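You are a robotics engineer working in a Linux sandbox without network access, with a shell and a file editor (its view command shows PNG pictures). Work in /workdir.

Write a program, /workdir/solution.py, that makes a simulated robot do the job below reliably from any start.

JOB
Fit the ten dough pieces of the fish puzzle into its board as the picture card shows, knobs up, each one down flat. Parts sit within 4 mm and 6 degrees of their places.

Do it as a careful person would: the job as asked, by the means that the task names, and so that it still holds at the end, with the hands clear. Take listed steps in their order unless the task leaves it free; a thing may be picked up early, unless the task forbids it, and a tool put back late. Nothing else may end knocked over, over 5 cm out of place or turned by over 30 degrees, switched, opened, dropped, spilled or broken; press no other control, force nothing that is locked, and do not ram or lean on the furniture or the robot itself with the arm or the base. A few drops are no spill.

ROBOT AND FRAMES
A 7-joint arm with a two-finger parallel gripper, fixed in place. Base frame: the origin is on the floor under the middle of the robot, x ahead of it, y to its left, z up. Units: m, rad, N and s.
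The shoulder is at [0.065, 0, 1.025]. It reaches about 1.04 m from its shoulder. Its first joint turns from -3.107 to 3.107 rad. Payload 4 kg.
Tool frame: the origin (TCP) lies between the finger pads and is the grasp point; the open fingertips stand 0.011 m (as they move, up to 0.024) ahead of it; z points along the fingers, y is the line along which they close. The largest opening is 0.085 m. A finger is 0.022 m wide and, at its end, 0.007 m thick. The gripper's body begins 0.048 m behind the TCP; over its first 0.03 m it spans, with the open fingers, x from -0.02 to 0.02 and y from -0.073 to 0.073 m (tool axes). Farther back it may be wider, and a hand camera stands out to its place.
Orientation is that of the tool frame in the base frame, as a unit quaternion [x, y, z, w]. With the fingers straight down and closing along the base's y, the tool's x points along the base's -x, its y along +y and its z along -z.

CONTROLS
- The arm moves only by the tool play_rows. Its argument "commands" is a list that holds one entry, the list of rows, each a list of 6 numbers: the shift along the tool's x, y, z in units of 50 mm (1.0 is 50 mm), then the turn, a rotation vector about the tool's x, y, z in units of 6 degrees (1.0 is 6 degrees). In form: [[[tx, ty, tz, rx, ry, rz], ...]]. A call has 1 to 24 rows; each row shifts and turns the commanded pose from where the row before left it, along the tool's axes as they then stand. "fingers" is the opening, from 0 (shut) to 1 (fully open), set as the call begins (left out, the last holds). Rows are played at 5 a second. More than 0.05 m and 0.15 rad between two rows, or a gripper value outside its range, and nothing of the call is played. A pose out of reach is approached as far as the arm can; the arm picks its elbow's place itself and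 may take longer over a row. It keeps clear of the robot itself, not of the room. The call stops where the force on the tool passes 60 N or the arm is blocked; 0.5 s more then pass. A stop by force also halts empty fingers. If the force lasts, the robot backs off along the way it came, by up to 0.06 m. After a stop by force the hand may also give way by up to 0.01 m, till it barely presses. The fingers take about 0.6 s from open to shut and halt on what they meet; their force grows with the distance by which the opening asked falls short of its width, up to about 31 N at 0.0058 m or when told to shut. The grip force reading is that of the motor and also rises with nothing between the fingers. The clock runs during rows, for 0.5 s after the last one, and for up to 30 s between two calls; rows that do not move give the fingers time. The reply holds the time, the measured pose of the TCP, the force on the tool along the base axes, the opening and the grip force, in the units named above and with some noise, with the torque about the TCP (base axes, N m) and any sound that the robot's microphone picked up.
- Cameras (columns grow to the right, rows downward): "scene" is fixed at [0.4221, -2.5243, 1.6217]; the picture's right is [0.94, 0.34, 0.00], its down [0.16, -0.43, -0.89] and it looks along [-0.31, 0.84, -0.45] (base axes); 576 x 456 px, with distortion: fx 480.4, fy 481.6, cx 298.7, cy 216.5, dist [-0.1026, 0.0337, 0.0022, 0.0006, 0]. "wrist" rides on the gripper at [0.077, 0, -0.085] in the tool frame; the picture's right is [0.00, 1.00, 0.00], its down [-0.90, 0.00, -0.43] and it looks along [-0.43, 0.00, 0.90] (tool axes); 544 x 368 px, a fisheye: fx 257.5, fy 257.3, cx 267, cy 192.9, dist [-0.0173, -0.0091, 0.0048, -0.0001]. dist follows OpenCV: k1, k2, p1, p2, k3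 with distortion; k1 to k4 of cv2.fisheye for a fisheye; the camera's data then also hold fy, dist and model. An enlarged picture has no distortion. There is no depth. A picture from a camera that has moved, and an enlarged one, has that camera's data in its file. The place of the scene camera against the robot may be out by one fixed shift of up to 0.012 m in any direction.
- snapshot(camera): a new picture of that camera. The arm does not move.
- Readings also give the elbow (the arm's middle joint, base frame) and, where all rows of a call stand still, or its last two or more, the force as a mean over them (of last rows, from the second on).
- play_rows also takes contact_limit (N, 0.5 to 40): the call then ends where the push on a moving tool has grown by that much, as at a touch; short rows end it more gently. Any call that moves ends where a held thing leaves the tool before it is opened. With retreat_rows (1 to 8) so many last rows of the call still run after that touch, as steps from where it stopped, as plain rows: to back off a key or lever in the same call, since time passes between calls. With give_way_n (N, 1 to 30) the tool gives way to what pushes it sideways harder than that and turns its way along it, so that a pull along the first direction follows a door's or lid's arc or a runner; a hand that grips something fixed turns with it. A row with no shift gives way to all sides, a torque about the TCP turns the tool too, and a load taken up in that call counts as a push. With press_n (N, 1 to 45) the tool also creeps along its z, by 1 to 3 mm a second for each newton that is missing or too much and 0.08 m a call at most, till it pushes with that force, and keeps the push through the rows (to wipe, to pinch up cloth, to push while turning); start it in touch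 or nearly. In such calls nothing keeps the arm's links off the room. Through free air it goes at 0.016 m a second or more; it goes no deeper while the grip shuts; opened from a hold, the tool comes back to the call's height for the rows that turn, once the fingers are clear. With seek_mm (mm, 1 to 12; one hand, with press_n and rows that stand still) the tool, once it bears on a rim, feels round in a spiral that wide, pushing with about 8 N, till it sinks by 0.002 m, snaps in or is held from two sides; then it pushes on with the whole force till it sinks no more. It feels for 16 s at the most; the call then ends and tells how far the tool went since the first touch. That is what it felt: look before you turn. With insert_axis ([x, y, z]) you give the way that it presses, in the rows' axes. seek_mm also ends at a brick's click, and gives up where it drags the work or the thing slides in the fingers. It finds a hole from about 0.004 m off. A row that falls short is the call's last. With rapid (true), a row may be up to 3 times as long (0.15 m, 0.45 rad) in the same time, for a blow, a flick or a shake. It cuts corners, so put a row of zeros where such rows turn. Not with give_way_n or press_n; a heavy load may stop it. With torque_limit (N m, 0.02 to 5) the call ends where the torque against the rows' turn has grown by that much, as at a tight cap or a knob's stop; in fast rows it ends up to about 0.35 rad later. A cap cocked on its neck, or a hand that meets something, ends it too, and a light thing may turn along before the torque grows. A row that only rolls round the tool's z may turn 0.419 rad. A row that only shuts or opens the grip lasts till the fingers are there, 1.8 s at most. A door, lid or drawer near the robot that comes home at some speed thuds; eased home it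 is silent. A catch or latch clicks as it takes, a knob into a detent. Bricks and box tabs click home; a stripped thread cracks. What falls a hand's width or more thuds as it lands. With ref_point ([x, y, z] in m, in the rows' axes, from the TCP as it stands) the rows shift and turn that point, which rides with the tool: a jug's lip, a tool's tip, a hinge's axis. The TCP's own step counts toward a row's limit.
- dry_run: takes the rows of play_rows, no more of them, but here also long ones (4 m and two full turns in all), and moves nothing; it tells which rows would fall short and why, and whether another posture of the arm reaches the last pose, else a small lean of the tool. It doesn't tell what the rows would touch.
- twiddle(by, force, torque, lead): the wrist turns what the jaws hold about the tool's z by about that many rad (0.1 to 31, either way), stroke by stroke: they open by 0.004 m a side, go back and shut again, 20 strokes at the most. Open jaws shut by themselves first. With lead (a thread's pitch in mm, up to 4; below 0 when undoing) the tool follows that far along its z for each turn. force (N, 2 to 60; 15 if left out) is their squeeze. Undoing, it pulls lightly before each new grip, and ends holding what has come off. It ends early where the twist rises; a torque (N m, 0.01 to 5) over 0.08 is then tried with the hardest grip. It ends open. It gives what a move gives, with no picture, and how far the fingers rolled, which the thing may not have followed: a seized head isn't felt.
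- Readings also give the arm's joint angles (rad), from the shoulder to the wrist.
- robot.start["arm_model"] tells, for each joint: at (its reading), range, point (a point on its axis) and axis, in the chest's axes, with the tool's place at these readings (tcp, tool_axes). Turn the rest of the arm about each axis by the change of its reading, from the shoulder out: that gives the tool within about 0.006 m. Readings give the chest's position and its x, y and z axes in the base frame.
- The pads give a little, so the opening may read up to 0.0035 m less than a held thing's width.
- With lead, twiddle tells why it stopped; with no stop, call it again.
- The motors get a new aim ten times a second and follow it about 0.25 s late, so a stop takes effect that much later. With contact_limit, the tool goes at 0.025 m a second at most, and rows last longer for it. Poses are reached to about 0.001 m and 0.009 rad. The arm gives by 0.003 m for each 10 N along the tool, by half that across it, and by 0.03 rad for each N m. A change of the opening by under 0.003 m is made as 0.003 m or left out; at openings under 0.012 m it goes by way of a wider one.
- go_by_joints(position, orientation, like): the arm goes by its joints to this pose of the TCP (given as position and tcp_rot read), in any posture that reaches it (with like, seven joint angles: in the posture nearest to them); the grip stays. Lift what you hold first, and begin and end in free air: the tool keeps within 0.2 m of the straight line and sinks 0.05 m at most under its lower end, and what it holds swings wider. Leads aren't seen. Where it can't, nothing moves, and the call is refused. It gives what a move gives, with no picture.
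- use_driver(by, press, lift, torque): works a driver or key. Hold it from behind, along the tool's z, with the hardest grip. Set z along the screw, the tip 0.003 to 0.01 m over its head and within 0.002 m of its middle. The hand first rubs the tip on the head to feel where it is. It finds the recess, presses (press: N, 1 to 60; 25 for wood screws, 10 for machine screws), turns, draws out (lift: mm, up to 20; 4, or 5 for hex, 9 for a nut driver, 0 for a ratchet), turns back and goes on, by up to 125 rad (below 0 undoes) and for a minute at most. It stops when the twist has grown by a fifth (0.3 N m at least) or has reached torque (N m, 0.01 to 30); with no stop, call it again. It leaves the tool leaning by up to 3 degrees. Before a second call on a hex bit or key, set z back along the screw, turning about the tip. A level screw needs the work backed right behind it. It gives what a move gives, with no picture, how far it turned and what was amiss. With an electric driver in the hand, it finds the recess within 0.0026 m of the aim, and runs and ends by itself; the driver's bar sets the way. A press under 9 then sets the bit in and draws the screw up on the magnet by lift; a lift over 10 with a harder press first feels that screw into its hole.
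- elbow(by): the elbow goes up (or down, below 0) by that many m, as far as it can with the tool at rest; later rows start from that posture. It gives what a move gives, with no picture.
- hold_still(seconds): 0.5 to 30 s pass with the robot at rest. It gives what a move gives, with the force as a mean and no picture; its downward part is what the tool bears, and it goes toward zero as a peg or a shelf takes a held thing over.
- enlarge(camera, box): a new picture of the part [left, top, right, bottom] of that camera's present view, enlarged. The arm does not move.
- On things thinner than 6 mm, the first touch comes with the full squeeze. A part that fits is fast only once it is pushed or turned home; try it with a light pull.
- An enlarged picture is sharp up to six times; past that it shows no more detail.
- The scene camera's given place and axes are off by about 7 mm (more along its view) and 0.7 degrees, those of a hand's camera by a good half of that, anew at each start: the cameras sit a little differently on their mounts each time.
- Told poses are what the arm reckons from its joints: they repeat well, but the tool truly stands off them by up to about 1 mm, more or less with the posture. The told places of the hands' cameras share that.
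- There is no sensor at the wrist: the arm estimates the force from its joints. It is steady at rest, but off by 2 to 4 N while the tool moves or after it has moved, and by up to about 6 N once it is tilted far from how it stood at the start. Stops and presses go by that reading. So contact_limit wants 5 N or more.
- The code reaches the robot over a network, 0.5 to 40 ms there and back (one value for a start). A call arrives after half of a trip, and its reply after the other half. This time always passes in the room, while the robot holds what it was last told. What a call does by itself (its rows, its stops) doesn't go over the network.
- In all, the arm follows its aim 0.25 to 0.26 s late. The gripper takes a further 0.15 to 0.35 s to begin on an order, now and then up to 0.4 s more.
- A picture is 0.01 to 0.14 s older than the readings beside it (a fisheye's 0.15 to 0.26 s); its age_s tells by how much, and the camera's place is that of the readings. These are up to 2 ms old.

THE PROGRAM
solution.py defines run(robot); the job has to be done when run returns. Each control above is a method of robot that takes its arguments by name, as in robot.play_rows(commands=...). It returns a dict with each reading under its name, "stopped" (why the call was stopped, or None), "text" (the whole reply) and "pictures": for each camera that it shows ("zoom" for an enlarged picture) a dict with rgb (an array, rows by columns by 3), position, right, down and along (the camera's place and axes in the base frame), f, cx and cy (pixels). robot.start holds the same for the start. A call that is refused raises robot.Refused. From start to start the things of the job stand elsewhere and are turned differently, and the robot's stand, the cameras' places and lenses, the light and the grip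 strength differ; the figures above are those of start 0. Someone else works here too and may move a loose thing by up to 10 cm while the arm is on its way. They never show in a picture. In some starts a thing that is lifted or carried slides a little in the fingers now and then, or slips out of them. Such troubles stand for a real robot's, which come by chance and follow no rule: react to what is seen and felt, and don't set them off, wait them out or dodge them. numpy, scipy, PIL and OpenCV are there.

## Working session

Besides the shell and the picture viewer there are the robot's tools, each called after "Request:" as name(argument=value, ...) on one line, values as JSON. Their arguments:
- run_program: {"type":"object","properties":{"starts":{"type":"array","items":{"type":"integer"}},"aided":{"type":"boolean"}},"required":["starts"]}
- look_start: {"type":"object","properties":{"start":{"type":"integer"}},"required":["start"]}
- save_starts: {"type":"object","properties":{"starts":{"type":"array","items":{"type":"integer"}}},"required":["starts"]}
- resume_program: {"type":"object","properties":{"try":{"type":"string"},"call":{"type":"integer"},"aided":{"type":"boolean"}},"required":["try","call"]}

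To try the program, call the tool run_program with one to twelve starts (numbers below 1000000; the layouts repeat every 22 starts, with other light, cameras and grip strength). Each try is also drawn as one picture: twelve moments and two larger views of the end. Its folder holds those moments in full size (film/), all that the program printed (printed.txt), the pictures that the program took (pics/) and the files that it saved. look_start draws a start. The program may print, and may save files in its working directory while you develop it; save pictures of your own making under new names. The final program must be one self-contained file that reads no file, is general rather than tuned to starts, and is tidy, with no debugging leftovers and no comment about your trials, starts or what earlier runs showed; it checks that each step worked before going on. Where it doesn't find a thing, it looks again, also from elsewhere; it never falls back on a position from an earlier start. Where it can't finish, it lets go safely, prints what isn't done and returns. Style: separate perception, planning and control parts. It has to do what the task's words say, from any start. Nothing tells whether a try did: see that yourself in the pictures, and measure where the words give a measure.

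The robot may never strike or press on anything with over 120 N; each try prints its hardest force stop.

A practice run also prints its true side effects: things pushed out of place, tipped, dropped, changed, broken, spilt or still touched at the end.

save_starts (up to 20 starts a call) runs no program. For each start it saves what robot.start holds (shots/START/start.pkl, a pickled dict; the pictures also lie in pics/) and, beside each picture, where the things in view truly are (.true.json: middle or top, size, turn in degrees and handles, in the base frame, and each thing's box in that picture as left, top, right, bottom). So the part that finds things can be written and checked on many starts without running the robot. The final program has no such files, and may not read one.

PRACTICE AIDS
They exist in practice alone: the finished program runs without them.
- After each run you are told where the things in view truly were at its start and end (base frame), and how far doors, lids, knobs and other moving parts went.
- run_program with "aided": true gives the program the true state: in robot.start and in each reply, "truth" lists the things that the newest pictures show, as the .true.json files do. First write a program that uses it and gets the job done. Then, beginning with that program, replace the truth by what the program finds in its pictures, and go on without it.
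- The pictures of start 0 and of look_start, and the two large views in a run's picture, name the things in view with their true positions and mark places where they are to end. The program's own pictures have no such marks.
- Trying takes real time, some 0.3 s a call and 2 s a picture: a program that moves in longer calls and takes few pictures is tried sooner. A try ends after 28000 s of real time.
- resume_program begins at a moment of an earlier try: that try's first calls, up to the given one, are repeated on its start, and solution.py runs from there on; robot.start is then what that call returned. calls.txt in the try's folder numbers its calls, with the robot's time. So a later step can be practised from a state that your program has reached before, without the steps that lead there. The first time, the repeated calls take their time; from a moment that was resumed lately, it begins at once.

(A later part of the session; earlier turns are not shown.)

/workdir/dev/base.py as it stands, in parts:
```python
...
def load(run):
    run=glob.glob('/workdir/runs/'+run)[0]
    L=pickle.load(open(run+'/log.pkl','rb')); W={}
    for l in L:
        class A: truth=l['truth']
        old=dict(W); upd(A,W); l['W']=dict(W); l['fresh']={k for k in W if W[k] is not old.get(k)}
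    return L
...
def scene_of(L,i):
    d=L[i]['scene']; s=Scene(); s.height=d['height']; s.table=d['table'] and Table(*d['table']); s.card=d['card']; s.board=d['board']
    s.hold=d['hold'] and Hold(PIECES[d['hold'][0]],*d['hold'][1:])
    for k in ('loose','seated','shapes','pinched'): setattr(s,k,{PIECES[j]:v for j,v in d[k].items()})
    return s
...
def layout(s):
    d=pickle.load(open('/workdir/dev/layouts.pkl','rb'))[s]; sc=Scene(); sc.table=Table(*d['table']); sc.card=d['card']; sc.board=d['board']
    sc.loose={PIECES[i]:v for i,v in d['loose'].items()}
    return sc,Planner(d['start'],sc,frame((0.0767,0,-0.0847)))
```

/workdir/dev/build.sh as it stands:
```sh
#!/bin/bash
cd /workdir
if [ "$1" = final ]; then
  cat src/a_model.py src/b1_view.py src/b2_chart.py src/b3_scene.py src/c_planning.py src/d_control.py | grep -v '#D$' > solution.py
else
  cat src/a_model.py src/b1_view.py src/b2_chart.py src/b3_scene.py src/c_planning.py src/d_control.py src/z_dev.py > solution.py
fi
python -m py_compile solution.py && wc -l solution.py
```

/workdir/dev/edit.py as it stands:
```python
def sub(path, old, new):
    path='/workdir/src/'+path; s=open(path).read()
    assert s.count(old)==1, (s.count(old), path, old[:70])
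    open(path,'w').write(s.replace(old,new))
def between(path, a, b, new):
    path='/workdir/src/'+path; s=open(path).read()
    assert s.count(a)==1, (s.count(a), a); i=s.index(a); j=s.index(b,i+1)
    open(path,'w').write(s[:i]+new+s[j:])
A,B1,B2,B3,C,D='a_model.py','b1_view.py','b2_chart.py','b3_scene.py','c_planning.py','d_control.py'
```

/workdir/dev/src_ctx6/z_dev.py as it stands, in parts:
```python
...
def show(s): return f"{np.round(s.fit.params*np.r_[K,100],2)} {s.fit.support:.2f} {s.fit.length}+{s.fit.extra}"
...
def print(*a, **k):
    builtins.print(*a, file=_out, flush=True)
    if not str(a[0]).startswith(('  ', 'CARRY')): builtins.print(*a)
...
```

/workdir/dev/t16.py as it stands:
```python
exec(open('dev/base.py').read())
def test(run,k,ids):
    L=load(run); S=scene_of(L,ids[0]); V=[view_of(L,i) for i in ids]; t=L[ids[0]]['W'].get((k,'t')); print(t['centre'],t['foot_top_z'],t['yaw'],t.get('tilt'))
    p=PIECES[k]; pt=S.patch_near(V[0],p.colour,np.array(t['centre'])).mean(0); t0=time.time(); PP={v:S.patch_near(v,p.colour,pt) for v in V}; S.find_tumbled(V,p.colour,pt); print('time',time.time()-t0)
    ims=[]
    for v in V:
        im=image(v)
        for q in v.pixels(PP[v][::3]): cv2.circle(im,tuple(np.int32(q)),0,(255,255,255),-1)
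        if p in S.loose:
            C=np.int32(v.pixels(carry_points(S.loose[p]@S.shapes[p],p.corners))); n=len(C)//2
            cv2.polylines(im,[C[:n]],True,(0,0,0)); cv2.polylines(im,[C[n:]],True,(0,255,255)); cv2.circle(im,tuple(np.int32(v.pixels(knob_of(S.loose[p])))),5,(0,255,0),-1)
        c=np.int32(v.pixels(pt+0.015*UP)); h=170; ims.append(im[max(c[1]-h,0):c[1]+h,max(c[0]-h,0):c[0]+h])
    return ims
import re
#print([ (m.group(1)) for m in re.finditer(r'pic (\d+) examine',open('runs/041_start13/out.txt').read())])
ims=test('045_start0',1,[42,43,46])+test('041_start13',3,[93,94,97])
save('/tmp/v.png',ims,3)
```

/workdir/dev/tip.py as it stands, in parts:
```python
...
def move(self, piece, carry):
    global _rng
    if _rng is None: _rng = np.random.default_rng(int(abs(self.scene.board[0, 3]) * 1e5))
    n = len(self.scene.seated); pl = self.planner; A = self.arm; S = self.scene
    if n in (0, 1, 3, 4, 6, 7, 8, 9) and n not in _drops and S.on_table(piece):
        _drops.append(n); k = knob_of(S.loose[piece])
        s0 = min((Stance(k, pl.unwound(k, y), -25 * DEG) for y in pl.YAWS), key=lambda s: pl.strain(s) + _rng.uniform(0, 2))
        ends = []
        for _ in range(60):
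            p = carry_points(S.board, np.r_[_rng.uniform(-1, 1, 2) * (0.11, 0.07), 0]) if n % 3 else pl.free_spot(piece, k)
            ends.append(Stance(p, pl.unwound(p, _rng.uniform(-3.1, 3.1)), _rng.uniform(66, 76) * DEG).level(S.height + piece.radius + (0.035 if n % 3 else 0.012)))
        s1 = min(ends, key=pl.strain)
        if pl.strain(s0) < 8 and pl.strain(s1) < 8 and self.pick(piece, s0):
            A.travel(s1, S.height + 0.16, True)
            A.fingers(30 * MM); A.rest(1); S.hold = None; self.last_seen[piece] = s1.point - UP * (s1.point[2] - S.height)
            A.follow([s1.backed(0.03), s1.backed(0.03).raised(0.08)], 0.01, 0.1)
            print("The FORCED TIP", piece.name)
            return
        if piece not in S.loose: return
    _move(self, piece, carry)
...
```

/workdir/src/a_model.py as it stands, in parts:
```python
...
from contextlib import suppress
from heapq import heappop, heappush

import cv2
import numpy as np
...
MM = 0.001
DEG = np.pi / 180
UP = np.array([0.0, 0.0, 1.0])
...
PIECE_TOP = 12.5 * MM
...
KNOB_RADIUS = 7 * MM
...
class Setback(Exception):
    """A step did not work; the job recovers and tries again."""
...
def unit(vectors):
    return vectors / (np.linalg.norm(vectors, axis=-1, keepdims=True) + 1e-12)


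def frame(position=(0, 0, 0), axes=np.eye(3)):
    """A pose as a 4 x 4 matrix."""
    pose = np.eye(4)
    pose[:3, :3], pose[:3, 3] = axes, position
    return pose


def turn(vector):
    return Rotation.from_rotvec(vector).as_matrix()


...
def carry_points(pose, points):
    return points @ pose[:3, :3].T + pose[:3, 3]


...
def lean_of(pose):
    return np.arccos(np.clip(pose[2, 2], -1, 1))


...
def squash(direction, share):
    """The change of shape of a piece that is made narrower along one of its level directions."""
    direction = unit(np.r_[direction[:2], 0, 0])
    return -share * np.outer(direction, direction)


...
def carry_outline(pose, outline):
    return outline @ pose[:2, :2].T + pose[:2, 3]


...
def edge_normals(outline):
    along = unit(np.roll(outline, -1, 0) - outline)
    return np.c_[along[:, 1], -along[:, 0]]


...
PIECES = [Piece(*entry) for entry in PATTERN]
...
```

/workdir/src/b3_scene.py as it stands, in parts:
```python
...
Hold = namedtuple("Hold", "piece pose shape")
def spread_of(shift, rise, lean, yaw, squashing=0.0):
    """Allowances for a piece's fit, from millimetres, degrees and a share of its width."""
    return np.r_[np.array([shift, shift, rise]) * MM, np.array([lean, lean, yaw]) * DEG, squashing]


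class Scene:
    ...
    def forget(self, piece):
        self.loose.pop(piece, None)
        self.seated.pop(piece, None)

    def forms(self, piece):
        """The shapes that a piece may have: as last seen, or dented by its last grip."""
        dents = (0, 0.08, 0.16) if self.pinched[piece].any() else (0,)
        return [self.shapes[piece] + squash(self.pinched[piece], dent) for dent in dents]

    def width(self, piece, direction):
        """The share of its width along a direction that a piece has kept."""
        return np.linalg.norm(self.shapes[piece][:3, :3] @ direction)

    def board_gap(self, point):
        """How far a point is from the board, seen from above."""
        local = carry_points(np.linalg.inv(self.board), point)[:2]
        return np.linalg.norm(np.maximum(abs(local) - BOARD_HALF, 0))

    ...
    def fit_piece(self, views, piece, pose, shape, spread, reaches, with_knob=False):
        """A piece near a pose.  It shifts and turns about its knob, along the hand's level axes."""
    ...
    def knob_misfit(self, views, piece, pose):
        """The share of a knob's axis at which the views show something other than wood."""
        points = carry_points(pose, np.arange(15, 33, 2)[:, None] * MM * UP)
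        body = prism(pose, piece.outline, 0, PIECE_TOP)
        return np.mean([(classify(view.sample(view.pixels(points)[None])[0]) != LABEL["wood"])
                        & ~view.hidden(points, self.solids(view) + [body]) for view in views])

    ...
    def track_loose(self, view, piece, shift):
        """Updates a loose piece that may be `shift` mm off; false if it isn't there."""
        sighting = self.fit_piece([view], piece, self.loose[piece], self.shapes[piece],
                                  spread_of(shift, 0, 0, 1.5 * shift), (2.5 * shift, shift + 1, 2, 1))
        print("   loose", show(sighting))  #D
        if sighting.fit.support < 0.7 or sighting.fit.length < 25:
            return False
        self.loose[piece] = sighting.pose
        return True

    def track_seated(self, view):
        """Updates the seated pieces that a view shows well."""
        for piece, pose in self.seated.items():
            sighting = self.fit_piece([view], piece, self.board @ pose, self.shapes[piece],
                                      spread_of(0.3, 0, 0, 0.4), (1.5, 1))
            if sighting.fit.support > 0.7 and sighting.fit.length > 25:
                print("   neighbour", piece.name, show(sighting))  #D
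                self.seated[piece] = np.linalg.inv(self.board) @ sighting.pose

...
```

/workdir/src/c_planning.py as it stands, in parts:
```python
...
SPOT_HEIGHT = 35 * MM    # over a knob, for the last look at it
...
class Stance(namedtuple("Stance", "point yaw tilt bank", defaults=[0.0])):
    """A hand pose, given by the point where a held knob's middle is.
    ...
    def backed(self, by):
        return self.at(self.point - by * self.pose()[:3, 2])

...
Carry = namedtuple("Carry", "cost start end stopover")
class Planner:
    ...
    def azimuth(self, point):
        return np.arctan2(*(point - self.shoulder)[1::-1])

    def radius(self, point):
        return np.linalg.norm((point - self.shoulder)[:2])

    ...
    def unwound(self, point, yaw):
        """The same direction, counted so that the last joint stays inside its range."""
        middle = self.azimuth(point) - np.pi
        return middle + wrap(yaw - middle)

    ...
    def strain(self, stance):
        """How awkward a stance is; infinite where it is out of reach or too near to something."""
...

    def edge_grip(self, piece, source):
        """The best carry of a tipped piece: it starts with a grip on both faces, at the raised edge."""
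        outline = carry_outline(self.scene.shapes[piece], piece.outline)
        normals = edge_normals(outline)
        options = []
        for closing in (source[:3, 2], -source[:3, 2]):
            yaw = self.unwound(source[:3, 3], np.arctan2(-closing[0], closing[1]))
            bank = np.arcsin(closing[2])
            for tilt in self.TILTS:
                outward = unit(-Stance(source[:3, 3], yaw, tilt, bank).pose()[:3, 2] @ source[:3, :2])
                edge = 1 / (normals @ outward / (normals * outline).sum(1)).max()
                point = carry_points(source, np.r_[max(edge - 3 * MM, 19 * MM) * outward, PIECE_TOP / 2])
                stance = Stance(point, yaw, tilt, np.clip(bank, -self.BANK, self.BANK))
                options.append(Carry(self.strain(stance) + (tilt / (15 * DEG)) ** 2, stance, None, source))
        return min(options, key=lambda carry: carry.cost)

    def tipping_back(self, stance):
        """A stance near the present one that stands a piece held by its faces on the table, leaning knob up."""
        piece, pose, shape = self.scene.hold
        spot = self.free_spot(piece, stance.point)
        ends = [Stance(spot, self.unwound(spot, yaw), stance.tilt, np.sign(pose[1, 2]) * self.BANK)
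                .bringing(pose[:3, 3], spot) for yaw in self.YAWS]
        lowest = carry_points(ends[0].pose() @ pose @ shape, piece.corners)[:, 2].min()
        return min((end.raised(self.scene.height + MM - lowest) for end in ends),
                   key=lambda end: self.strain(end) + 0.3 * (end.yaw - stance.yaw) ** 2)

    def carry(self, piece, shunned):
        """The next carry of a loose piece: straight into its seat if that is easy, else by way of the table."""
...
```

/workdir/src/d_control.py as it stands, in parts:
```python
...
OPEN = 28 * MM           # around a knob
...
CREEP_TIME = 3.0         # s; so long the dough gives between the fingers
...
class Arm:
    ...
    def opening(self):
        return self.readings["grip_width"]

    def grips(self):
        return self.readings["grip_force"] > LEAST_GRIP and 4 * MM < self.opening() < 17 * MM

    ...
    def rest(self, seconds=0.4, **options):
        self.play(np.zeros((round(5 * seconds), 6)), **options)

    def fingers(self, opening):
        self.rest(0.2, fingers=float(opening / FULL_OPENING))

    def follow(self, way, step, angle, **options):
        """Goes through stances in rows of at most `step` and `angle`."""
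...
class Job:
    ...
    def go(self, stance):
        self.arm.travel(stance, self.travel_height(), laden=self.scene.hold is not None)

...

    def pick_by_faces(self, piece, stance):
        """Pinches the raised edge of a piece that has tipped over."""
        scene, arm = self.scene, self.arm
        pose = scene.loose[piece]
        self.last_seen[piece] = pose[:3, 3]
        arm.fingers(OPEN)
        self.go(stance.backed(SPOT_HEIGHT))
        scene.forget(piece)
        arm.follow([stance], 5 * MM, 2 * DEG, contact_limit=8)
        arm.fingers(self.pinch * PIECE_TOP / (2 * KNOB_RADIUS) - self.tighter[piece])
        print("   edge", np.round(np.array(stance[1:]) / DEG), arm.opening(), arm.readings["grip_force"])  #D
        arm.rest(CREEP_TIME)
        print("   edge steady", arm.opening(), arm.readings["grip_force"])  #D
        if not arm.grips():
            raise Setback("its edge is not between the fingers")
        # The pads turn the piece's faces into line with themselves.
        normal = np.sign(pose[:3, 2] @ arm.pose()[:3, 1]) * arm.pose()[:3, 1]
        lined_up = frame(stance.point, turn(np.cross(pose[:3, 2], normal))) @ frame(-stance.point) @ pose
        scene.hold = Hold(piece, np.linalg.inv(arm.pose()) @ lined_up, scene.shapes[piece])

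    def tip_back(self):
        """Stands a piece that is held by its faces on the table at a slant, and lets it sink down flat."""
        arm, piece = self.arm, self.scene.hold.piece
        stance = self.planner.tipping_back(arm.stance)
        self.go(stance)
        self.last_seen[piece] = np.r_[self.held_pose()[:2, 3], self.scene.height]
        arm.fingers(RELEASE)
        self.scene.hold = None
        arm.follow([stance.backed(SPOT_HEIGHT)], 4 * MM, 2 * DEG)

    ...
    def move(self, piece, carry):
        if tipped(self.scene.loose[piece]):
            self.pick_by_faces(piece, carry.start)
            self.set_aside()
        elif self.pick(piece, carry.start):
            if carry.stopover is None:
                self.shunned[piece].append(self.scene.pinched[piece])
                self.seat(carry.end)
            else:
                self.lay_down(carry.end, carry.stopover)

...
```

View /tmp/v.png

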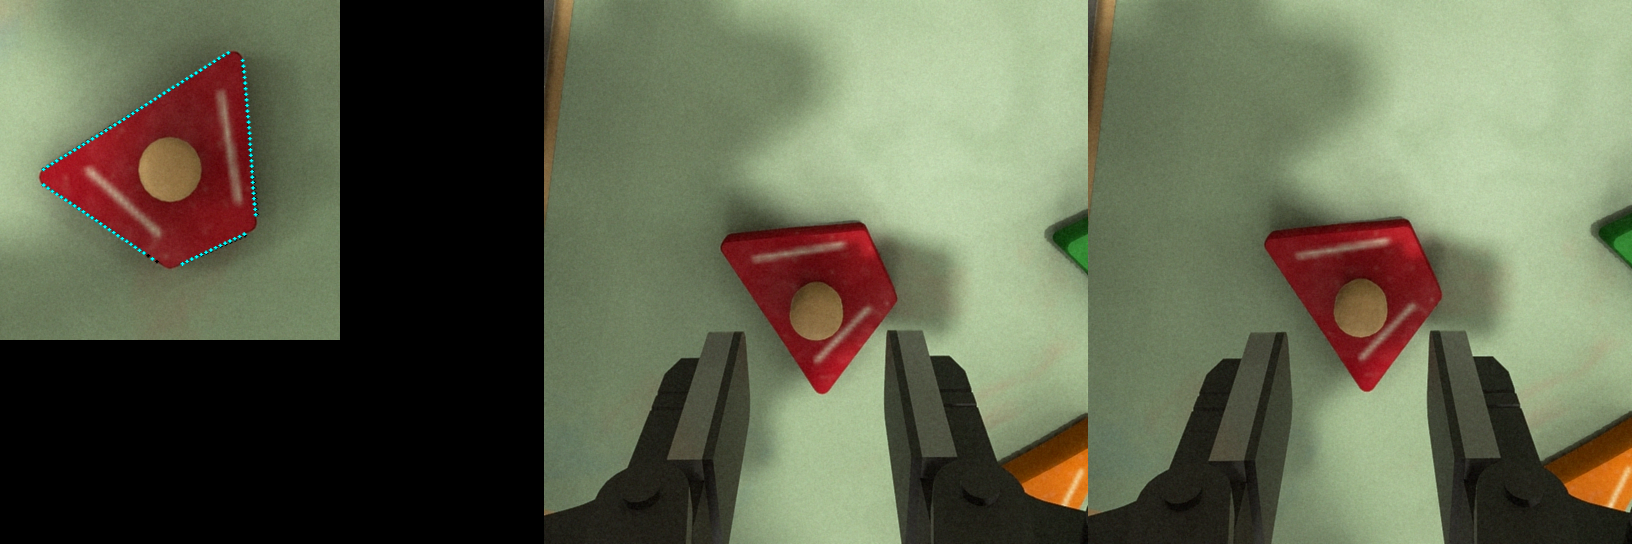

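```bash
cd /workdir; grep -n "tumbled" runs/048_start20/out.txt | head -3; grep -n "pic .* examine" runs/048_start20/out.txt | tail -3; python - <<'E'
exec(open('/workdir/dev/base.py').read())
L=load('048_start20'); S=scene_of(L,len(L)-1)
_,pl=layout(20); pl.scene=S
print({p.name:np.round(v[:3,3],3) for p,v in S.loose.items()})
p=PIECES[3]; src=S.loose[p]
print(S.board[:3,3], S.board_gap(src[:3,3]), 'radius',pl.radius(src[:3,3]), 'az',pl.azimuth(src[:3,3])/DEG)
for closing in (src[:3,2],-src[:3,2]):
    yaw=pl.unwound(src[:3,3],np.arctan2(-closing[0],closing[1])); bank=np.arcsin(closing[2])
    print('yaw',yaw/DEG,'bank',bank/DEG)
    for b in (38,30,22,14):
        print(b,[round(pl.strain(Stance(src[:3,3],yaw,t*DEG,np.sign(bank)*b*DEG)),1) for t in range(-50,60,10)])
E
```

```text
122:   tumbled purple upper tail -0.53 [0.709 0.435 0.746] [-0.59  0.81 -0.02] 91
543:   tumbled orange upper middle -0.64 [0.225 0.5   0.757] [-0.57  0.37 -0.73] 137
535:  pic 116 examine call 662 t 814.7
539:  pic 117 examine call 666 t 818.6
542:  pic 118 examine call 672 t 836.4
{'orange upper middle': array([0.23, 0.5 , 0.76])}
[0.56 0.39 0.73] 0.1647802495853656 radius 0.5278559184051607 az 72.25313200092363
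yaw 57.501815872961764 bank -47.04010521112269
38 [inf, inf, inf, inf, inf, inf, inf, inf, inf, inf, inf]
30 [inf, inf, inf, inf, inf, inf, inf, inf, inf, inf, inf]
22 [0.7, inf, inf, inf, inf, inf, inf, inf, inf, inf, inf]
14 [0.0, 0.2, 3.4, inf, inf, inf, inf, inf, inf, inf, inf]
yaw -122.49818412703823 bank 47.04010521112269
38 [inf, inf, inf, inf, inf, inf, inf, inf, inf, inf, inf]
30 [inf, inf, inf, inf, inf, inf, inf, inf, inf, inf, inf]
22 [inf, inf, inf, inf, inf, inf, inf, inf, inf, inf, 2.5]
14 [inf, inf, inf, inf, inf, inf, inf, inf, 3.4, 1.4, inf]
```

```bash
cd /workdir; cp -r src dev/src_ctx7; python - <<'E'
exec(open('dev/edit.py').read())
sub(A,'''    """The change of shape of a piece that is made narrower along one of its level directions."""
    direction = unit(np.r_[direction[:2], 0, 0])
''','''    """The change of shape of a piece that is made narrower along one of its directions."""
    direction = unit(np.r_[direction, 0])
''')
between(B3,'''        sighting = self.fit_piece([view], piece, self.loose[piece], self.shapes[piece],
                                  spread_of(shift, 0, 0, 1.5 * shift)''','''    def track_seated''','''        spread, reaches = spread_of(shift, 0, 0, 1.5 * shift), (2.5 * shift, shift + 1, 2, 1)
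        sighting = max((self.fit_piece([view], piece, self.loose[piece], shape, spread, reaches)
                        for shape in self.forms(piece)), key=lambda sighting: sighting.fit.support)
        print("   loose", show(sighting), np.round(np.diag(sighting.shape), 2))  #D
        if sighting.fit.support < 0.7 or sighting.fit.length < 25:
            return False
        self.loose[piece], self.shapes[piece] = sighting.pose, sighting.shape
        return True

''')
between(C,'''    def edge_grip(''','''    def tipping_back''','''    def edge_grip(self, piece, source):
        """The best way to take a tipped piece by both faces, at its raised edge.

        Between the two stances the open fingers swing it up about its lowest corner, into line with the pads.
        """
        outline = carry_outline(self.scene.shapes[piece], piece.outline)
        normals = edge_normals(outline)
        pivot = min(carry_points(source, piece.corners), key=lambda corner: corner[2])
        options = []
        for closing, tilt, most in product((source[:3, 2], -source[:3, 2]), self.TILTS, np.linspace(0, self.BANK, 5)):
            yaw = self.unwound(pivot, np.arctan2(-closing[0], closing[1]))
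            slope = np.arcsin(closing[2])
            bank = np.clip(slope, -most, most)
            outward = unit(-Stance(pivot, yaw, tilt, slope).pose()[:3, 2] @ source[:3, :2])
            edge = 1 / (normals @ outward / (normals * outline).sum(1)).max()
            point = np.r_[max(edge - 3 * MM, 19 * MM) * outward, PIECE_TOP / 2]
            swing = turn((bank - slope) * np.array([np.cos(yaw), np.sin(yaw), 0]))
            swung = frame(pivot, swing) @ frame(-pivot) @ source
            start, end = (Stance(carry_points(pose, point), yaw, tilt, bank) for pose in (source, swung))
            cost = self.strain(start) + (tilt / (15 * DEG)) ** 2 + ((bank - slope) / (12 * DEG)) ** 2
            options.append(Carry(cost, start, end, swung))
        return min(options, key=lambda carry: carry.cost)

''')
sub(A,'from heapq import heappop, heappush\n','from heapq import heappop, heappush\nfrom itertools import product\n')
between(D,'''    def pick_by_faces(''','''    def tip_back''','''    def pick_by_faces(self, piece, carry):
        """Pinches the raised edge of a piece that has tipped over."""
        scene, arm = self.scene, self.arm
        pose = scene.loose[piece]
        self.last_seen[piece] = pose[:3, 3]
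        arm.fingers(OPEN + 18 * MM * np.sin(abs(lean_of(pose) - lean_of(carry.stopover))))
        self.go(carry.start.backed(SPOT_HEIGHT))
        scene.forget(piece)
        arm.follow([carry.start, carry.end], 5 * MM, 2 * DEG, contact_limit=8)
        scene.pinched[piece] = UP
        arm.fingers(scene.width(piece, UP) * self.pinch * PIECE_TOP / (2 * KNOB_RADIUS))
        print("   edge", np.round(np.array(carry.start[1:]) / DEG), round(lean_of(pose) / DEG), arm.opening(), arm.readings["grip_force"])  #D
        arm.rest(CREEP_TIME)
        print("   edge steady", arm.opening(), arm.readings["grip_force"])  #D
        if not arm.grips():
            raise Setback("its edge is not between the fingers")
        scene.hold = Hold(piece, np.linalg.inv(arm.pose()) @ carry.stopover, scene.shapes[piece])

''')
sub(D,'self.pick_by_faces(piece, carry.start)','self.pick_by_faces(piece, carry)')
E
dev/build.sh; grep -n "pic 116\|pic 11[0-5]" runs/048_start20/out.txt | head -8; grep -n "FORCED TIP" runs/048_start20/out.txt | tail -1; sed -n 655,664p runs/048_start20/calls.txt | cut -c1-150
```

```text
1973 solution.py
510:  pic 110 seat call 623 t 755.6
516:  pic 111 inspect call 632 t 763.5
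521:  pic 112 pick call 637 t 773.3
526:  pic 113 pick call 642 t 779.8
531:  pic 114 spot call 657 t 811.2
532:  pic 115 spot call 658 t 811.2
535:  pic 116 examine call 662 t 814.7
529:The FORCED TIP orange upper middle
655 810.3 s go_by_joints
656 811.2 s play_rows
657 811.2 s snapshot
658 811.4 s enlarge
659 813.0 s play_rows
660 813.8 s go_by_joints
661 814.7 s play_rows
662 814.7 s enlarge
663 816.9 s play_rows
664 817.7 s go_by_joints
```

Request:
resume_program(try="048_start20", call=656, aided=true)

```text
start 20: the program crashed; ended at 811 s after 0 calls; force stops 0; side effects: none; picture: runs/049_start20/film.png
truly, at the start (base frame, m): puzzle board middle [0.555, 0.39, 0.738], turned -46.0 degrees; puzzle piece middle [0.875, 0.312, 0.747], turned -165.0 degrees; puzzle piece middle [0.45, 0.58, 0.747], turned -9.0 degrees; puzzle piece middle [0.772, 0.11, 0.747], turned -38.0 degrees; puzzle piece middle [0.31, 0.613, 0.747], turned 166.0 degrees; puzzle piece middle [0.399, 0.306, 0.747], turned -47.0 degrees; puzzle piece middle [0.297, 0.456, 0.747], turned 142.0 degrees; puzzle piece middle [0.714, 0.224, 0.747], turned 61.0 degrees; puzzle piece middle [0.502, 0.184, 0.747], turned 152.0 degrees; puzzle piece middle [0.653, 0.069, 0.747], turned 76.0 degrees; puzzle piece middle [0.237, 0.51, 0.747], turned -97.0 degrees
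truly, at the end (base frame, m): puzzle board middle [0.555, 0.39, 0.738], turned -46.0 degrees; puzzle piece middle [0.491, 0.459, 0.755], turned -47.0 degrees; puzzle piece middle [0.547, 0.442, 0.755], turned -46.0 degrees; puzzle piece middle [0.507, 0.404, 0.755], turned -45.0 degrees; puzzle piece middle [0.216, 0.504, 0.744], turned -133.0 degrees; puzzle piece middle [0.542, 0.368, 0.755], turned -45.0 degrees; puzzle piece middle [0.591, 0.355, 0.755], turned -46.0 degrees; puzzle piece middle [0.642, 0.337, 0.755], turned -47.0 degrees; puzzle piece middle [0.601, 0.301, 0.755], turned -47.0 degrees; puzzle piece middle [0.617, 0.43, 0.755], turned -47.0 degrees; puzzle piece middle [0.51, 0.337, 0.755], turned -46.0 degrees
Traceback (most recent call last):
  File "solution.py", line 1968, in run
    p = Proxy(robot); p.job = Job(p); t = time.time()
                              ~~~^^^
  File "solution.py", line 1541, in __init__
    self.camera = Camera(robot, lambda: self.arm.opening())
                  ~~~~~~^^^^^^^^^^^^^^^^^^^^^^^^^^^^^^^^^^^
  File "solution.py", line 536, in __init__
    self.first = robot.start["pictures"]["wrist"]
                 ~~~~~~~~~~~~~~~~~~~~~~~^^^^^^^^^
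KeyError: 'wrist'
```

```bash
cd /workdir; sed -e 's/_rng.uniform(66, 76) \* DEG).level(S.height + piece.radius + (0.035 if n % 3 else 0.012))/_rng.uniform(82, 88) * DEG).level(S.height + max(piece.radius + 0.012, 0.066) + (0.023 if n % 3 == 2 else 0))/' -e 's/if n % 3 else pl.free_spot/if n % 3 == 2 else pl.free_spot/' -e 's/n in (0, 1, 3, 4, 6, 7, 8, 9)/n < 8/' dev/tip.py > dev/tip2.py; diff dev/tip.py dev/tip2.py | grep -c '^>' ; dev/build.sh; cat dev/tip2.py >> solution.py; cat dev/tips.sh
```

```text
3
1973 solution.py
for r in runs/$1; do echo $r; grep -E "^(CARRY|The|While|Setback)|tumbled|edge|accept" $r/out.txt | awk '/CARRY/{c=1} c' | sed -E "s/a move was cut short//; s/; the commanded.*//; s/(accept \[\([^)]*\)).*/\1/; s/ t [0-9.]+$//" | cut -c1-130 | awk '{if($1=="The"&&$2=="FORCED") printf "\n"; printf "%s |", $0}' | sed 's/  */ /g' | cut -c1-${2:-700}; echo; done
```

Request:
run_program(starts=[20,14], aided=true)

```text
start 20: the program ran to its end; ended at 2216 s after 1758 calls; force stops 0; side effects: none; picture: runs/050_start20/film.png
truly, at the start (base frame, m): puzzle board middle [0.555, 0.39, 0.738], turned -46.0 degrees; puzzle piece middle [0.875, 0.312, 0.747], turned -165.0 degrees; puzzle piece middle [0.45, 0.58, 0.747], turned -9.0 degrees; puzzle piece middle [0.772, 0.11, 0.747], turned -38.0 degrees; puzzle piece middle [0.31, 0.613, 0.747], turned 166.0 degrees; puzzle piece middle [0.399, 0.306, 0.747], turned -47.0 degrees; puzzle piece middle [0.297, 0.456, 0.747], turned 142.0 degrees; puzzle piece middle [0.714, 0.224, 0.747], turned 61.0 degrees; puzzle piece middle [0.502, 0.184, 0.747], turned 152.0 degrees; puzzle piece middle [0.653, 0.069, 0.747], turned 76.0 degrees; puzzle piece middle [0.237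, 0.51, 0.747], turned -97.0 degrees
truly, at the end (base frame, m): puzzle board middle [0.555, 0.39, 0.738], turned -46.0 degrees; puzzle piece middle [0.491, 0.459, 0.755], turned -46.0 degrees; puzzle piece middle [0.547, 0.442, 0.755], turned -47.0 degrees; puzzle piece middle [0.506, 0.405, 0.755], turned -46.0 degrees; puzzle piece middle [0.251, 0.572, 0.754], turned 60.0 degrees; puzzle piece middle [0.541, 0.367, 0.755], turned -46.0 degrees; puzzle piece middle [0.59, 0.355, 0.755], turned -46.0 degrees; puzzle piece middle [0.643, 0.337, 0.755], turned -46.0 degrees; puzzle piece middle [0.601, 0.302, 0.755], turned -46.0 degrees; puzzle piece middle [0.617, 0.43, 0.755], turned -46.0 degrees; puzzle piece middle [0.511, 0.337, 0.755], turned -46.0 degrees; picture card middle [0.75, 0.575, 0.858], turned -39.0 degrees
truly, parts that move: mini oven door turns from 0 (shut) to 88 (open) degrees: -0 at the start, -0 to -0 on the way, -0 at the end
The FORCED TIP red upper front
The FORCED TIP blue lower front
The blue lower front: it is not where it was.
The FORCED TIP red belly fin
The FORCED TIP pink lower middle
The FORCED TIP green rear
The yellow head: it catches on an edge.
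The yellow head: it has slid in the fingers.
The pink lower middle: it catches on an edge.
The FORCED TIP orange upper middle
The orange upper middle: a move was cut short (stopped in row 5: the force on the tool changed by as much as was asked; the commanded pose now lies on the row's line, as far along as the tool got).
Not in place: orange upper middle.
calls 1758 pics 404 real 1086 attempts [3, 5, 4, 2, 4, 3, 1, 1, 1, 3]
worst offset [2.53 0.93]

start 14: the program ran to its end; ended at 1693 s after 1286 calls; force stops 0; side effects: none; picture: runs/050_start14/film.png
truly, at the start (base frame, m): puzzle board middle [0.426, 0.437, 0.738], turned -44.0 degrees; puzzle piece middle [0.613, 0.317, 0.747], turned -58.0 degrees; puzzle piece middle [0.186, 0.349, 0.747], turned -162.0 degrees; puzzle piece middle [0.419, 0.145, 0.747], turned -110.0 degrees; puzzle piece middle [0.317, 0.67, 0.747], turned -71.0 degrees; puzzle piece middle [0.314, 0.27, 0.747], turned 62.0 degrees; puzzle piece middle [0.143, 0.492, 0.747], turned -107.0 degrees; puzzle piece middle [0.645, 0.196, 0.747], turned -91.0 degrees; puzzle piece middle [0.06, 0.436, 0.747], turned 87.0 degrees; puzzle piece middle [0.543, 0.133, 0.747], turned 125.0 degrees; puzzle piece middle [0.158, 0.649, 0.747], turned 32.0 degrees; picture card middle [0.647, 0.556, 0.858], turned -43.0 degrees
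truly, at the end (base frame, m): puzzle board middle [0.426, 0.437, 0.738], turned -44.0 degrees; puzzle piece middle [0.36, 0.503, 0.755], turned -45.0 degrees; puzzle piece middle [0.419, 0.487, 0.755], turned -45.0 degrees; puzzle piece middle [0.379, 0.448, 0.755], turned -43.0 degrees; puzzle piece middle [0.452, 0.451, 0.755], turned -45.0 degrees; puzzle piece middle [0.415, 0.414, 0.755], turned -43.0 degrees; puzzle piece middle [0.464, 0.402, 0.755], turned -45.0 degrees; puzzle piece middle [0.516, 0.386, 0.755], turned -44.0 degrees; puzzle piece middle [0.474, 0.346, 0.754], turned -44.0 degrees; puzzle piece middle [0.487, 0.48, 0.754], turned -44.0 degrees; puzzle piece middle [0.385, 0.383, 0.755], turned -44.0 degrees; picture card middle [0.647, 0.556, 0.858], turned -43.0 degrees
truly, parts that move: mini oven door turns from 0 (shut) to 88 (open) degrees: -0 at the start, -0 to -0 on the way, -0 at the end
The FORCED TIP yellow head
The FORCED TIP yellow head
The FORCED TIP red belly fin
The FORCED TIP orange upper middle
Setback: the arm fell short of its aim.
The FORCED TIP orange upper middle
Setback: the robot refused a move (row 1 steps farther than a row can; nothing moved).
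The orange upper middle: it has slid in the fingers.
The orange upper middle: it has slid in the fingers.
The orange upper middle: it has slid in the fingers.
The FORCED TIP green rear
The FORCED TIP blue top fin
The blue top fin: a move was cut short (stopped in row 5: the held thing left the tool; the commanded pose is now the measured one).
The FORCED TIP orange lower tail
The orange lower tail: a move was cut short (stopped in row 6: the held thing left the tool; the commanded pose is now the measured one).
The orange lower tail: a move was cut short (stopped in row 7: the held thing left the tool; the commanded pose is now the measured one).
All ten pieces are down flat in their places.
calls 1284 pics 247 real 784 attempts [5, 1, 1, 8, 1, 3, 1, 5, 4, 3]
worst offset [2.72 1.65]
```

```bash
cd /workdir; dev/tips.sh '050*' 900
```

```text
runs/050_start14
CARRY yellow head 0.0 16 False |
The FORCED TIP yellow head | accept [('yellow head', 77, 0.99, 0.99) |CARRY purple upper tail 0.4 16 False |CARRY yellow head 0.5 16 False |
The FORCED TIP yellow head | accept [('yellow head', -3, 0.99, 0.99) |CARRY yellow head 0.5 8 False |CARRY red belly fin 0.6 8 False |
The FORCED TIP red belly fin | accept [('red belly fin', 32, 0.96, 0.96) |CARRY red belly fin 5.3 16 True |CARRY red belly fin 0.0 16 False |CARRY orange upper middle 0.7 16 False |
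The FORCED TIP orange upper middle | accept [('orange lower tail', -42, 0.3, 0.3) | accept [('orange upper middle', -73, 0.34, 0.34) | accept [('orange upper middle', 98, 0.47, 0.66) | tumbled orange upper middle -2.57 [-0.004 0.502 0.753] [ 0.99 0.13 -0. ] 90 | accept [('orange upper middle', 17, 0.42, 0.46) | accept [('orange upper middle', -161, 0.32, 0.32) | accept [('orange upper middle', 0, 0.37, 0.5) | tumbled orange upper middle -2.69 [-0.003 0.503 0.753] [0.99 0.12 0.02] 89 | accept [('orange upper middle', 177, 0.44, 0.48) | accept [('orange upper middle', 16, 0.35, 0.38) | accept [('orange lower tail', 6, 0.23, 0.27) |CARRY red upper front 1.1 16 False | accept [('orange lower tail', -42, 0.31, 0.32) | accept [('orange upper middle', 109, 0.35, 0.35) | accept [('orange upper middle', 98, 0.26, 0.54) |Setback: the arm fell short of its aim. | accept [('orange lower tail', -42, 
The FORCED TIP orange upper middle |Setback: the robot refused a move (row 1 steps farther than a row can; nothing moved). | accept [('orange upper middle', 137, 0.55, 0.55) | accept [('orange upper middle', 133, 0.49, 0.49) | accept [('orange upper middle', 134, 0.58, 0.62) | tumbled orange upper middle -1.08 [-0.025 0.486 0.755] [-0.73 -0.24 -0.64] 130 |CARRY orange upper middle 4.5 24 True | edge [-72. 24. 38.] 130 0.0112 4.3 | edge steady 0.0112 4.1 | accept [('orange upper middle', 1, 0.88, 0.88) |CARRY orange upper middle 0.3 16 False |The orange upper middle: it has slid in the fingers. |CARRY orange upper middle 0.7 16 False |The orange upper middle: it has slid in the fingers. |CARRY orange upper middle 0.9 16 False |The orange upper middle: it has slid in the fingers. |CARRY orange upper middle 0.8 16 False |CARRY green rear 1.2 0 False |
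The FORCED TIP green rear | accept [('green rear', 135, 1.0, 1.0) |CARRY green rear 5.7 16 True |CARRY green rear 0.6 16 False |CARRY blue top fin 1.3 16 False |
The FORCED TIP blue top fin | accept [('blue top fin', -166, 0.31, 0.31) | accept [('blue top fin', 30, 0.36, 0.36) | accept [('blue lower front', -146, 0.33, 0.37) | tumbled blue top fin -0.58 [0.596 0.11 0.753] [-0.37 0.93 0.02] 89 |CARRY blue top fin 2.2 8 True | edge [-158. 8. -0.] 89 0.0108 7.7 |The blue top fin: (stopped in row 5: the held thing left the tool | accept [('blue top fin', 31, 0.4, 0.4) | accept [('blue top fin', 31, 0.36, 0.36) | accept [('blue lower front', -132, 0.32, 0.35) | tumbled blue top fin -0.46 [0.596 0.11 0.752] [-0.34 0.94 -0.03] 92 |CARRY blue top fin 1.8 8 True | edge [-160. 8. 2.] 92 0.0104 4.3 | edge steady 0.0104 3.3 | accept [('blue top fin', -101, 1.0, 1.0) |CARRY blue top fin 0.3 16 False |CARRY orange lower tail 1.4 8 False |
The FORCED TIP orange lower tail | accept [('orange lower tail', -49, 0.3, 0.3) | accept [('orange lower tail', 125, 0.38, 0.38) | accept [('orange lower tail', 124, 0.47, 0.51) | tumbled orange lower tail -0.65 [0.042 0.556 0.743] [ 0.99 -0.14 0.03] 88 |CARRY orange lower tail 0.2 0 True | edge [-98. 0. 0.] 88 0.0104 16.3 |The orange lower tail: (stopped in row 6: the held thing left the tool | accept [('orange lower tail', -54, 0.38, 0.38) | accept [('orange lower tail', -54, 0.38, 0.38) | accept [('orange lower tail', 145, 0.55, 0.59) | tumbled orange lower tail -1.94 [0.042 0.557 0.741] [ 0.99 -0.15 -0.01] 91 |CARRY orange lower tail 0.1 0 True | edge [-98. 0. -1.] 91 0.0092 1.7 | edge steady 0.0092 1.8 | accept [('orange lower tail', 165, 0.98, 0.98) |CARRY orange lower tail 0.9 16 False |The orange lower tail: (stopped in row 7: the held thing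 left the tool |CARRY blue lower front 

runs/050_start20
CARRY red upper front 0.1 16 False |
The FORCED TIP red upper front | accept [('red upper front', -102, 0.66, 0.66) | accept [('red upper front', 78, 0.69, 0.69) | accept [('red upper front', 167, 0.76, 0.84) | tumbled red upper front -0.35 [0.562 0.097 0.757] [-0.73 0.03 -0.68] 133 |CARRY red upper front 0.2 0 True | edge [-93. 0. 38.] 133 0.0109 4.8 | edge steady 0.0109 4.9 | accept [('red upper front', -120, 0.87, 0.87) |CARRY red upper front 0.2 16 False |CARRY blue lower front 0.4 16 False |
The FORCED TIP blue lower front | accept [('blue top fin', 76, 0.72, 0.96) | accept [('blue top fin', 76, 0.53, 0.67) | accept [('blue top fin', 76, 0.89, 0.89) | accept [('blue top fin', 76, 0.69, 1.0) | accept [('blue lower front', 131, 0.29, 0.31) | accept [('blue top fin', 76, 0.89, 0.89) | accept [('blue lower front', 140, 0.29, 0.34) |CARRY purple upper tail 0.4 16 False | accept [('blue top fin', 76, 0.65, 0.83) | accept [('blue top fin', 76, 0.65, 0.65) | accept [('blue top fin', 76, 0.7, 0.75) | tumbled blue lower front -1.25 [0.635 0.108 0.754] [-0.61 0.79 0.01] 90 |CARRY blue lower front 0.0 0 True | edge [-143. 0. -0.] 90 0.0109 5.7 | edge steady 0.0109 6.1 | accept [('blue lower front', 87, 0.97, 0.97) |CARRY blue lower front 0.8 16 False |The blue lower front: it is not where it was. | accept [('blue lower front', 87, 0.96, 0.96) |CARRY blue lower front 0.8 16 False |CARRY 
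The FORCED TIP red belly fin | accept [('red belly fin', -11, 0.3, 0.3) | accept [('red belly fin', 169, 0.38, 0.38) | accept [('red belly fin', -9, 0.38, 0.4) | tumbled red belly fin -0.54 [0.643 0.101 0.745] [-0.07 1. 0. ] 90 |CARRY red belly fin 0.0 0 True | edge [-176. 0. -0.] 90 0.0109 5.3 | edge steady 0.0109 5.7 | accept [('red belly fin', -21, 0.95, 1.0) |CARRY red belly fin 0.3 16 False |CARRY pink lower middle 1.0 16 False |
The FORCED TIP pink lower middle | accept [('pink lower middle', 115, 0.3, 0.3) | accept [('pink lower middle', 49, 0.07, 0.12) | tumbled pink lower middle -3.19 [0.541 0.447 0.722] [ 0.41 -0.89 -0.19] 101 | accept [('pink lower middle', 6, 0.06, 0.09) | tumbled pink lower middle -17.44 [0.554 0.419 0.721] [-0.73 0.64 -0.23] 103 | accept [('pink lower middle', 127, 0.35, 0.35) | accept [('pink lower middle', -57, 0.32, 0.34) | tumbled pink lower middle -1.52 [0.65 0.117 0.756] [-0.55 0.84 0.02] 89 |CARRY pink lower middle 0.0 0 True | edge [-147. 0. -1.] 89 0.0105 6.6 | edge steady 0.0105 6.0 | accept [('pink lower middle', 158, 0.93, 0.93) |CARRY blue top fin 1.0 8 False |CARRY green rear 1.0 16 False |
The FORCED TIP green rear | accept [('green rear', -112, 0.93, 0.93) |CARRY green rear 6.0 16 True |CARRY green rear 0.1 16 False |CARRY yellow head 1.6 32 False |The yellow head: it catches on an edge. |CARRY yellow head 1.5 16 False |The yellow head: it has slid in the fingers. |CARRY pink lower middle 1.7 8 False |The pink lower middle: it catches on an edge. |CARRY pink lower middle 0.7 8 False |CARRY orange upper middle 2.1 0 False |
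The FORCED TIP orange upper middle | accept [('orange upper middle', 142, 0.17, 0.17) | accept [('orange upper middle', -18, 0.32, 0.32) | accept [('orange upper middle', -24, 0.39, 0.41) | tumbled orange upper middle -2.92 [0.238 0.583 0.753] [ 0.81 -0.58 0.03] 88 | accept [('orange upper middle', -30, 0.41, 0.45) | accept [('orange lower tail', -40, 0.3, 0.3) | accept [('orange lower tail', -40, 0.27, 0.28) | tumbled orange upper middle -2.57 [0.238 0.583 0.753] [ 0.83 -0.55 0.01] 89 | accept [('orange lower tail', 29, 0.47, 0.53) | accept [('orange lower tail', 32, 0.44, 0.49) | accept [('orange upper middle', 43, 0.32, 0.35) | accept [('orange upper middle', -20, 0.35, 0.71) |CARRY orange lower tail 2.1 8 False | accept [('orange upper middle', 73, 0.3, 0.3) | accept [('orange upper middle', 157, 0.32, 0.32) | accept [('orange upper middle', -21, 0.29, 0.32) | tumbled orange upper mi
```

```bash
cd /workdir; grep -E "tumbled|edge|CARRY|STOP" runs/050_start20/out.txt | tail -22 | cut -c1-130; grep -n "tumbled orange" -B8 runs/050_start20/out.txt | grep "pic.*examine" | head -6;  grep -n "tumbled orange" -B8 runs/050_start14/out.txt | grep "pic.*examine" | head -3; cat src/b2_chart.py | sed -n '/^def match_solid/,$p'
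```

```text
   tumbled orange upper middle -2.57 [0.238 0.583 0.753] [ 0.83 -0.55  0.01] 89
CARRY orange lower tail 2.1 8 False t 1367.0
   tumbled orange upper middle -2.26 [0.238 0.583 0.755] [ 0.84 -0.55 -0.01] 91
CARRY orange upper middle 3.2 8 True t 1434.5
   STOP 0.0283 0.1 [0.5, -0.1, -1.6] [0.2402, 0.5737, 0.8125]
   tumbled orange upper middle -2.68 [0.237 0.583 0.753] [ 0.84 -0.55  0.  ] 90
   tumbled orange upper middle -2.62 [0.238 0.583 0.753] [ 0.83 -0.55  0.01] 89
CARRY yellow head 2.2 8 False t 1538.6
   tumbled orange upper middle -2.71 [0.238 0.583 0.753] [ 0.84 -0.55 -0.  ] 90
   tumbled orange upper middle -2.59 [0.238 0.583 0.753] [ 0.83 -0.55  0.01] 89
   tumbled orange upper middle -2.73 [0.237 0.583 0.753] [ 0.84 -0.55  0.  ] 90
   tumbled orange upper middle -2.56 [0.238 0.583 0.753] [ 0.83 -0.56  0.  ] 90
CARRY red upper front 5.2 16 True t 1762.7
   tumbled orange upper middle -2.76 [0.238 0.583 0.754] [ 0.84 -0.55 -0.  ] 90
   tumbled orange upper middle -2.58 [0.238 0.583 0.754] [ 0.83 -0.55  0.  ] 90
CARRY red upper front 0.2 16 False t 1883.7
   tumbled orange upper middle -2.79 [0.237 0.583 0.754] [ 0.84 -0.55  0.  ] 90
   tumbled orange upper middle -2.57 [0.238 0.583 0.753] [ 0.83 -0.55  0.01] 89
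   tumbled orange upper middle -2.71 [0.237 0.583 0.753] [ 0.84 -0.54 -0.01] 90
   tumbled orange upper middle -2.56 [0.238 0.583 0.753] [ 0.83 -0.55  0.01] 90
   tumbled orange upper middle -2.59 [0.238 0.583 0.755] [ 0.84 -0.55 -0.01] 91
   tumbled orange upper middle -2.61 [0.238 0.583 0.753] [ 0.83 -0.56  0.01] 89
753-  pic 177 examine call 986 t 1281.2
757-  pic 178 examine call 990 t 1285.2
760-  pic 179 examine call 995 t 1296.1
767-  pic 182 examine call 1005 t 1311.9
771-  pic 183 examine call 1010 t 1319.4
774-  pic 184 examine call 1015 t 1330.6
237-  pic 64 examine call 312 t 390.4
241-  pic 65 examine call 316 t 394.3
244-  pic 66 examine call 322 t 414.5
def match_solid(eyes, patches, corners):
    """Poses, in any attitude, in which a convex solid covers the patch that each eye sees on a level plane.

    A match's score is the mean miss of its silhouettes in mm, negated.
    """
    angles = np.arange(0, 360, 15) * DEG
    directions = np.c_[np.cos(angles), np.sin(angles)]
    extents = np.array([(patch[:, :2] @ directions.T).max(0) for patch in patches])
    level, middle = patches[0][0, 2], corners.mean(0)

    def misses(points):
        shadows = [eye + (points - eye) * (eye[2] - level) / (eye[2] - points[..., 2:]) for eye in eyes]
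        return (np.stack([(shadow[..., :2] @ directions.T).max(-2) for shadow in shadows], -2) - extents) / MM

    sights = unit(np.array([patch.mean(0) for patch in patches]) - eyes)
    across = np.eye(3) - sights[:, :, None] * sights[:, None]
    centre = np.linalg.lstsq(across.sum(0), np.einsum("nij,nj->i", across, eyes), rcond=None)[0]
    attitudes = Rotation.random(6000, 0).as_matrix()
    rough = misses(centre + (corners - middle) @ attitudes.transpose(0, 2, 1))
    rough -= rough @ directions @ directions.T * 2 / len(angles)    # whatever a shift would mend

    def refined(attitude):
        def pose_at(x):
            return nudged(frame(centre, attitude), x) @ frame(-middle)

        def errors(x):
            miss = misses(carry_points(pose_at(x), corners)).ravel() - 1    # the corners are rounded
            return np.where(miss > 0, 0.6 * miss, miss)                     # and a part may be hidden

        solution = least_squares(errors, np.zeros(6), loss="soft_l1", x_scale=np.repeat([MM, 0.03], 3), max_nfev=25)
        return Match(-abs(solution.fun).mean(), pose_at(solution.x))

    # A flat solid looks much alike when it is turned in its own plane, or turned over.
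    matches = [refined(attitude) for attitude in attitudes[np.argsort(abs(rough).mean((1, 2)))[:25]]]
    best = best_of(matches).pose[:3, :3]
    return matches + [refined(best @ turn([over, 0, 0]) @ turn(angle * UP))
                      for over in (0, np.pi) for angle in angles[::2]]
```

```bash
cd /workdir; sed -i "s/^ims=test.*/ims=test('050_start20',3,[177,178,179])+test('050_start14',3,[64,65,66])/" dev/t16.py; python - <<'E'
s=open('/workdir/dev/t16.py').read()
s=s.replace("exec(open('dev/base.py').read())","exec(open('dev/base.py').read())\nimport inspect\n_s=open('/workdir/src/b3_scene.py').read().replace('score < -2.5','score < -9').replace('print(\"   tumbled\",','print(\"   tumbled\", self.knob_misfit(views, piece, pose),'); exec(_s)")
open('/workdir/dev/t16.py','w').write(s)
E
python dev/t16.py
```

```text
[0.251, 0.572, 0.754] [0.721, 0.787] 60.0 90
   tumbled 0.0 orange upper middle -2.2 [0.24 0.58 0.75] [ 0.84 -0.55 -0.01] 91
time 2.640333414077759
[0.013, 0.504, 0.756] [0.721, 0.791] -84.0 90
   tumbled 0.037037037037037035 orange upper middle -2.58 [-0.    0.5   0.75] [ 0.99  0.13 -0.  ] 90
time 2.6477582454681396
```

View /tmp/v.png

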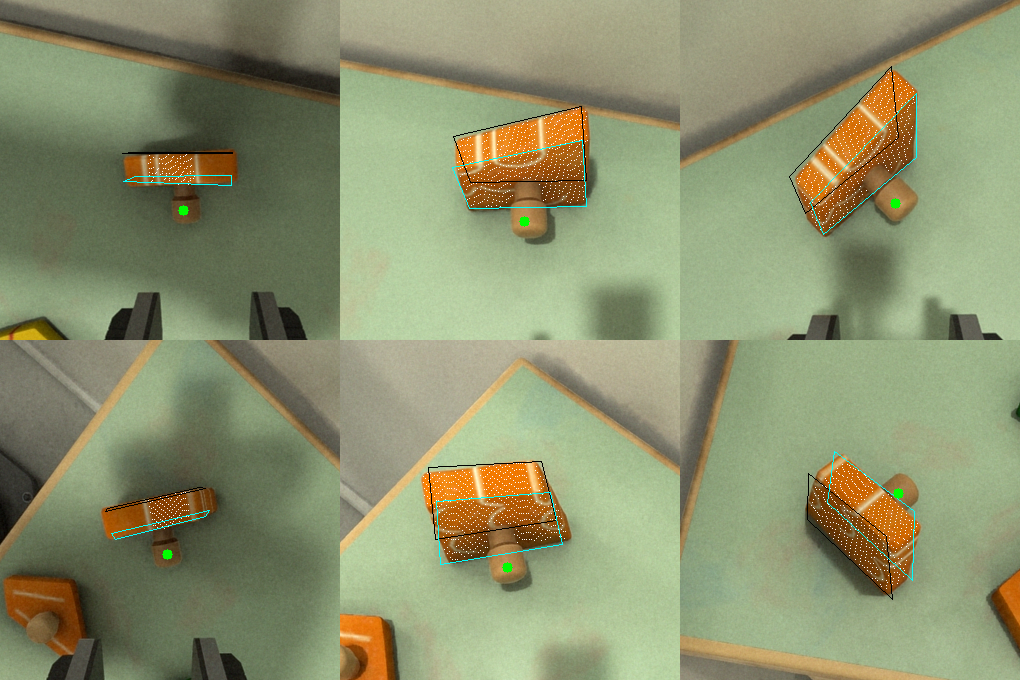

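```bash
cd /workdir; sed -n '/^class Chart/,/^def /p' src/b2_chart.py | head -60
```

```text
class Chart:
    """The colour labels of one or more views, laid out on a square of a level plane; -1 is unseen."""

    def __init__(self, views, centre, half, cell, solids=()):
        self.cell = cell
        steps = np.arange(-half, half + cell / 2, cell)
        x, y = np.meshgrid(centre[0] + steps, centre[1] + steps)
        self.points = np.stack([x, y, np.full_like(x, centre[2])], -1)
        self.labels = np.full(x.shape, -1)
        for view in views:
            pixels = view.pixels(self.points)
            fresh = view.inside(pixels) & (self.labels < 0)
            fresh[fresh] = ~view.hidden(self.points[fresh], solids)
            self.labels[fresh] = classify(cv2.GaussianBlur(view.sample(pixels), (0, 0), 0.7))[fresh]

    def patches(self, colour, least_area, bridge):
        """The points of each connected patch of a colour, largest first.

        Gaps of up to `bridge` cells are closed; if that is negative, such necks are cut.
        """
        mask = cv2.morphologyEx(np.uint8(self.labels == LABEL[colour]),
                                cv2.MORPH_CLOSE if bridge > 0 else cv2.MORPH_OPEN, np.ones((abs(bridge),) * 2))
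        _, numbers, stats, _ = cv2.connectedComponentsWithStats(mask, connectivity=4)
        areas = stats[1:, cv2.CC_STAT_AREA] * self.cell ** 2
        return [self.points[numbers == k + 1] for k in np.argsort(-areas) if areas[k] > least_area]

    def match(self, stencil, yaw):
        """The score (-1 to 1) and the pose of the place where a stencil fits best.

        The stencil lists, for each colour, polygons painted one over the other with
        1 (is that colour), -1 (is not) or 0 (may be either).
        """
        rotation = turn(yaw * UP)[:2, :2]
        total, weight = 0, 0
        for colour, polygons in stencil.items():
            polygons = [(outline @ rotation.T / self.cell, sign) for outline, sign in polygons]
            half = int(max(abs(outline).max() for outline, _ in polygons)) + 1
            kernel = np.zeros((2 * half + 1,) * 2, np.float32)
            for outline, sign in polygons:
                cv2.fillPoly(kernel, [np.int32(np.round((outline + half) * 16))], sign, shift=4)
            evidence = np.float32(2 * (self.labels == LABEL[colour]) - 1 + (self.labels < 0))
            total = total + cv2.filter2D(evidence, -1, kernel, borderType=cv2.BORDER_CONSTANT)
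            weight += abs(kernel).sum()
        best = np.unravel_index(total.argmax(), total.shape)
        return Match(total[best] / weight, flat(*self.points[best], yaw))


Match = namedtuple("Match", "score pose")
Table = namedtuple("Table", "pose half")


def best_of(matches):
```

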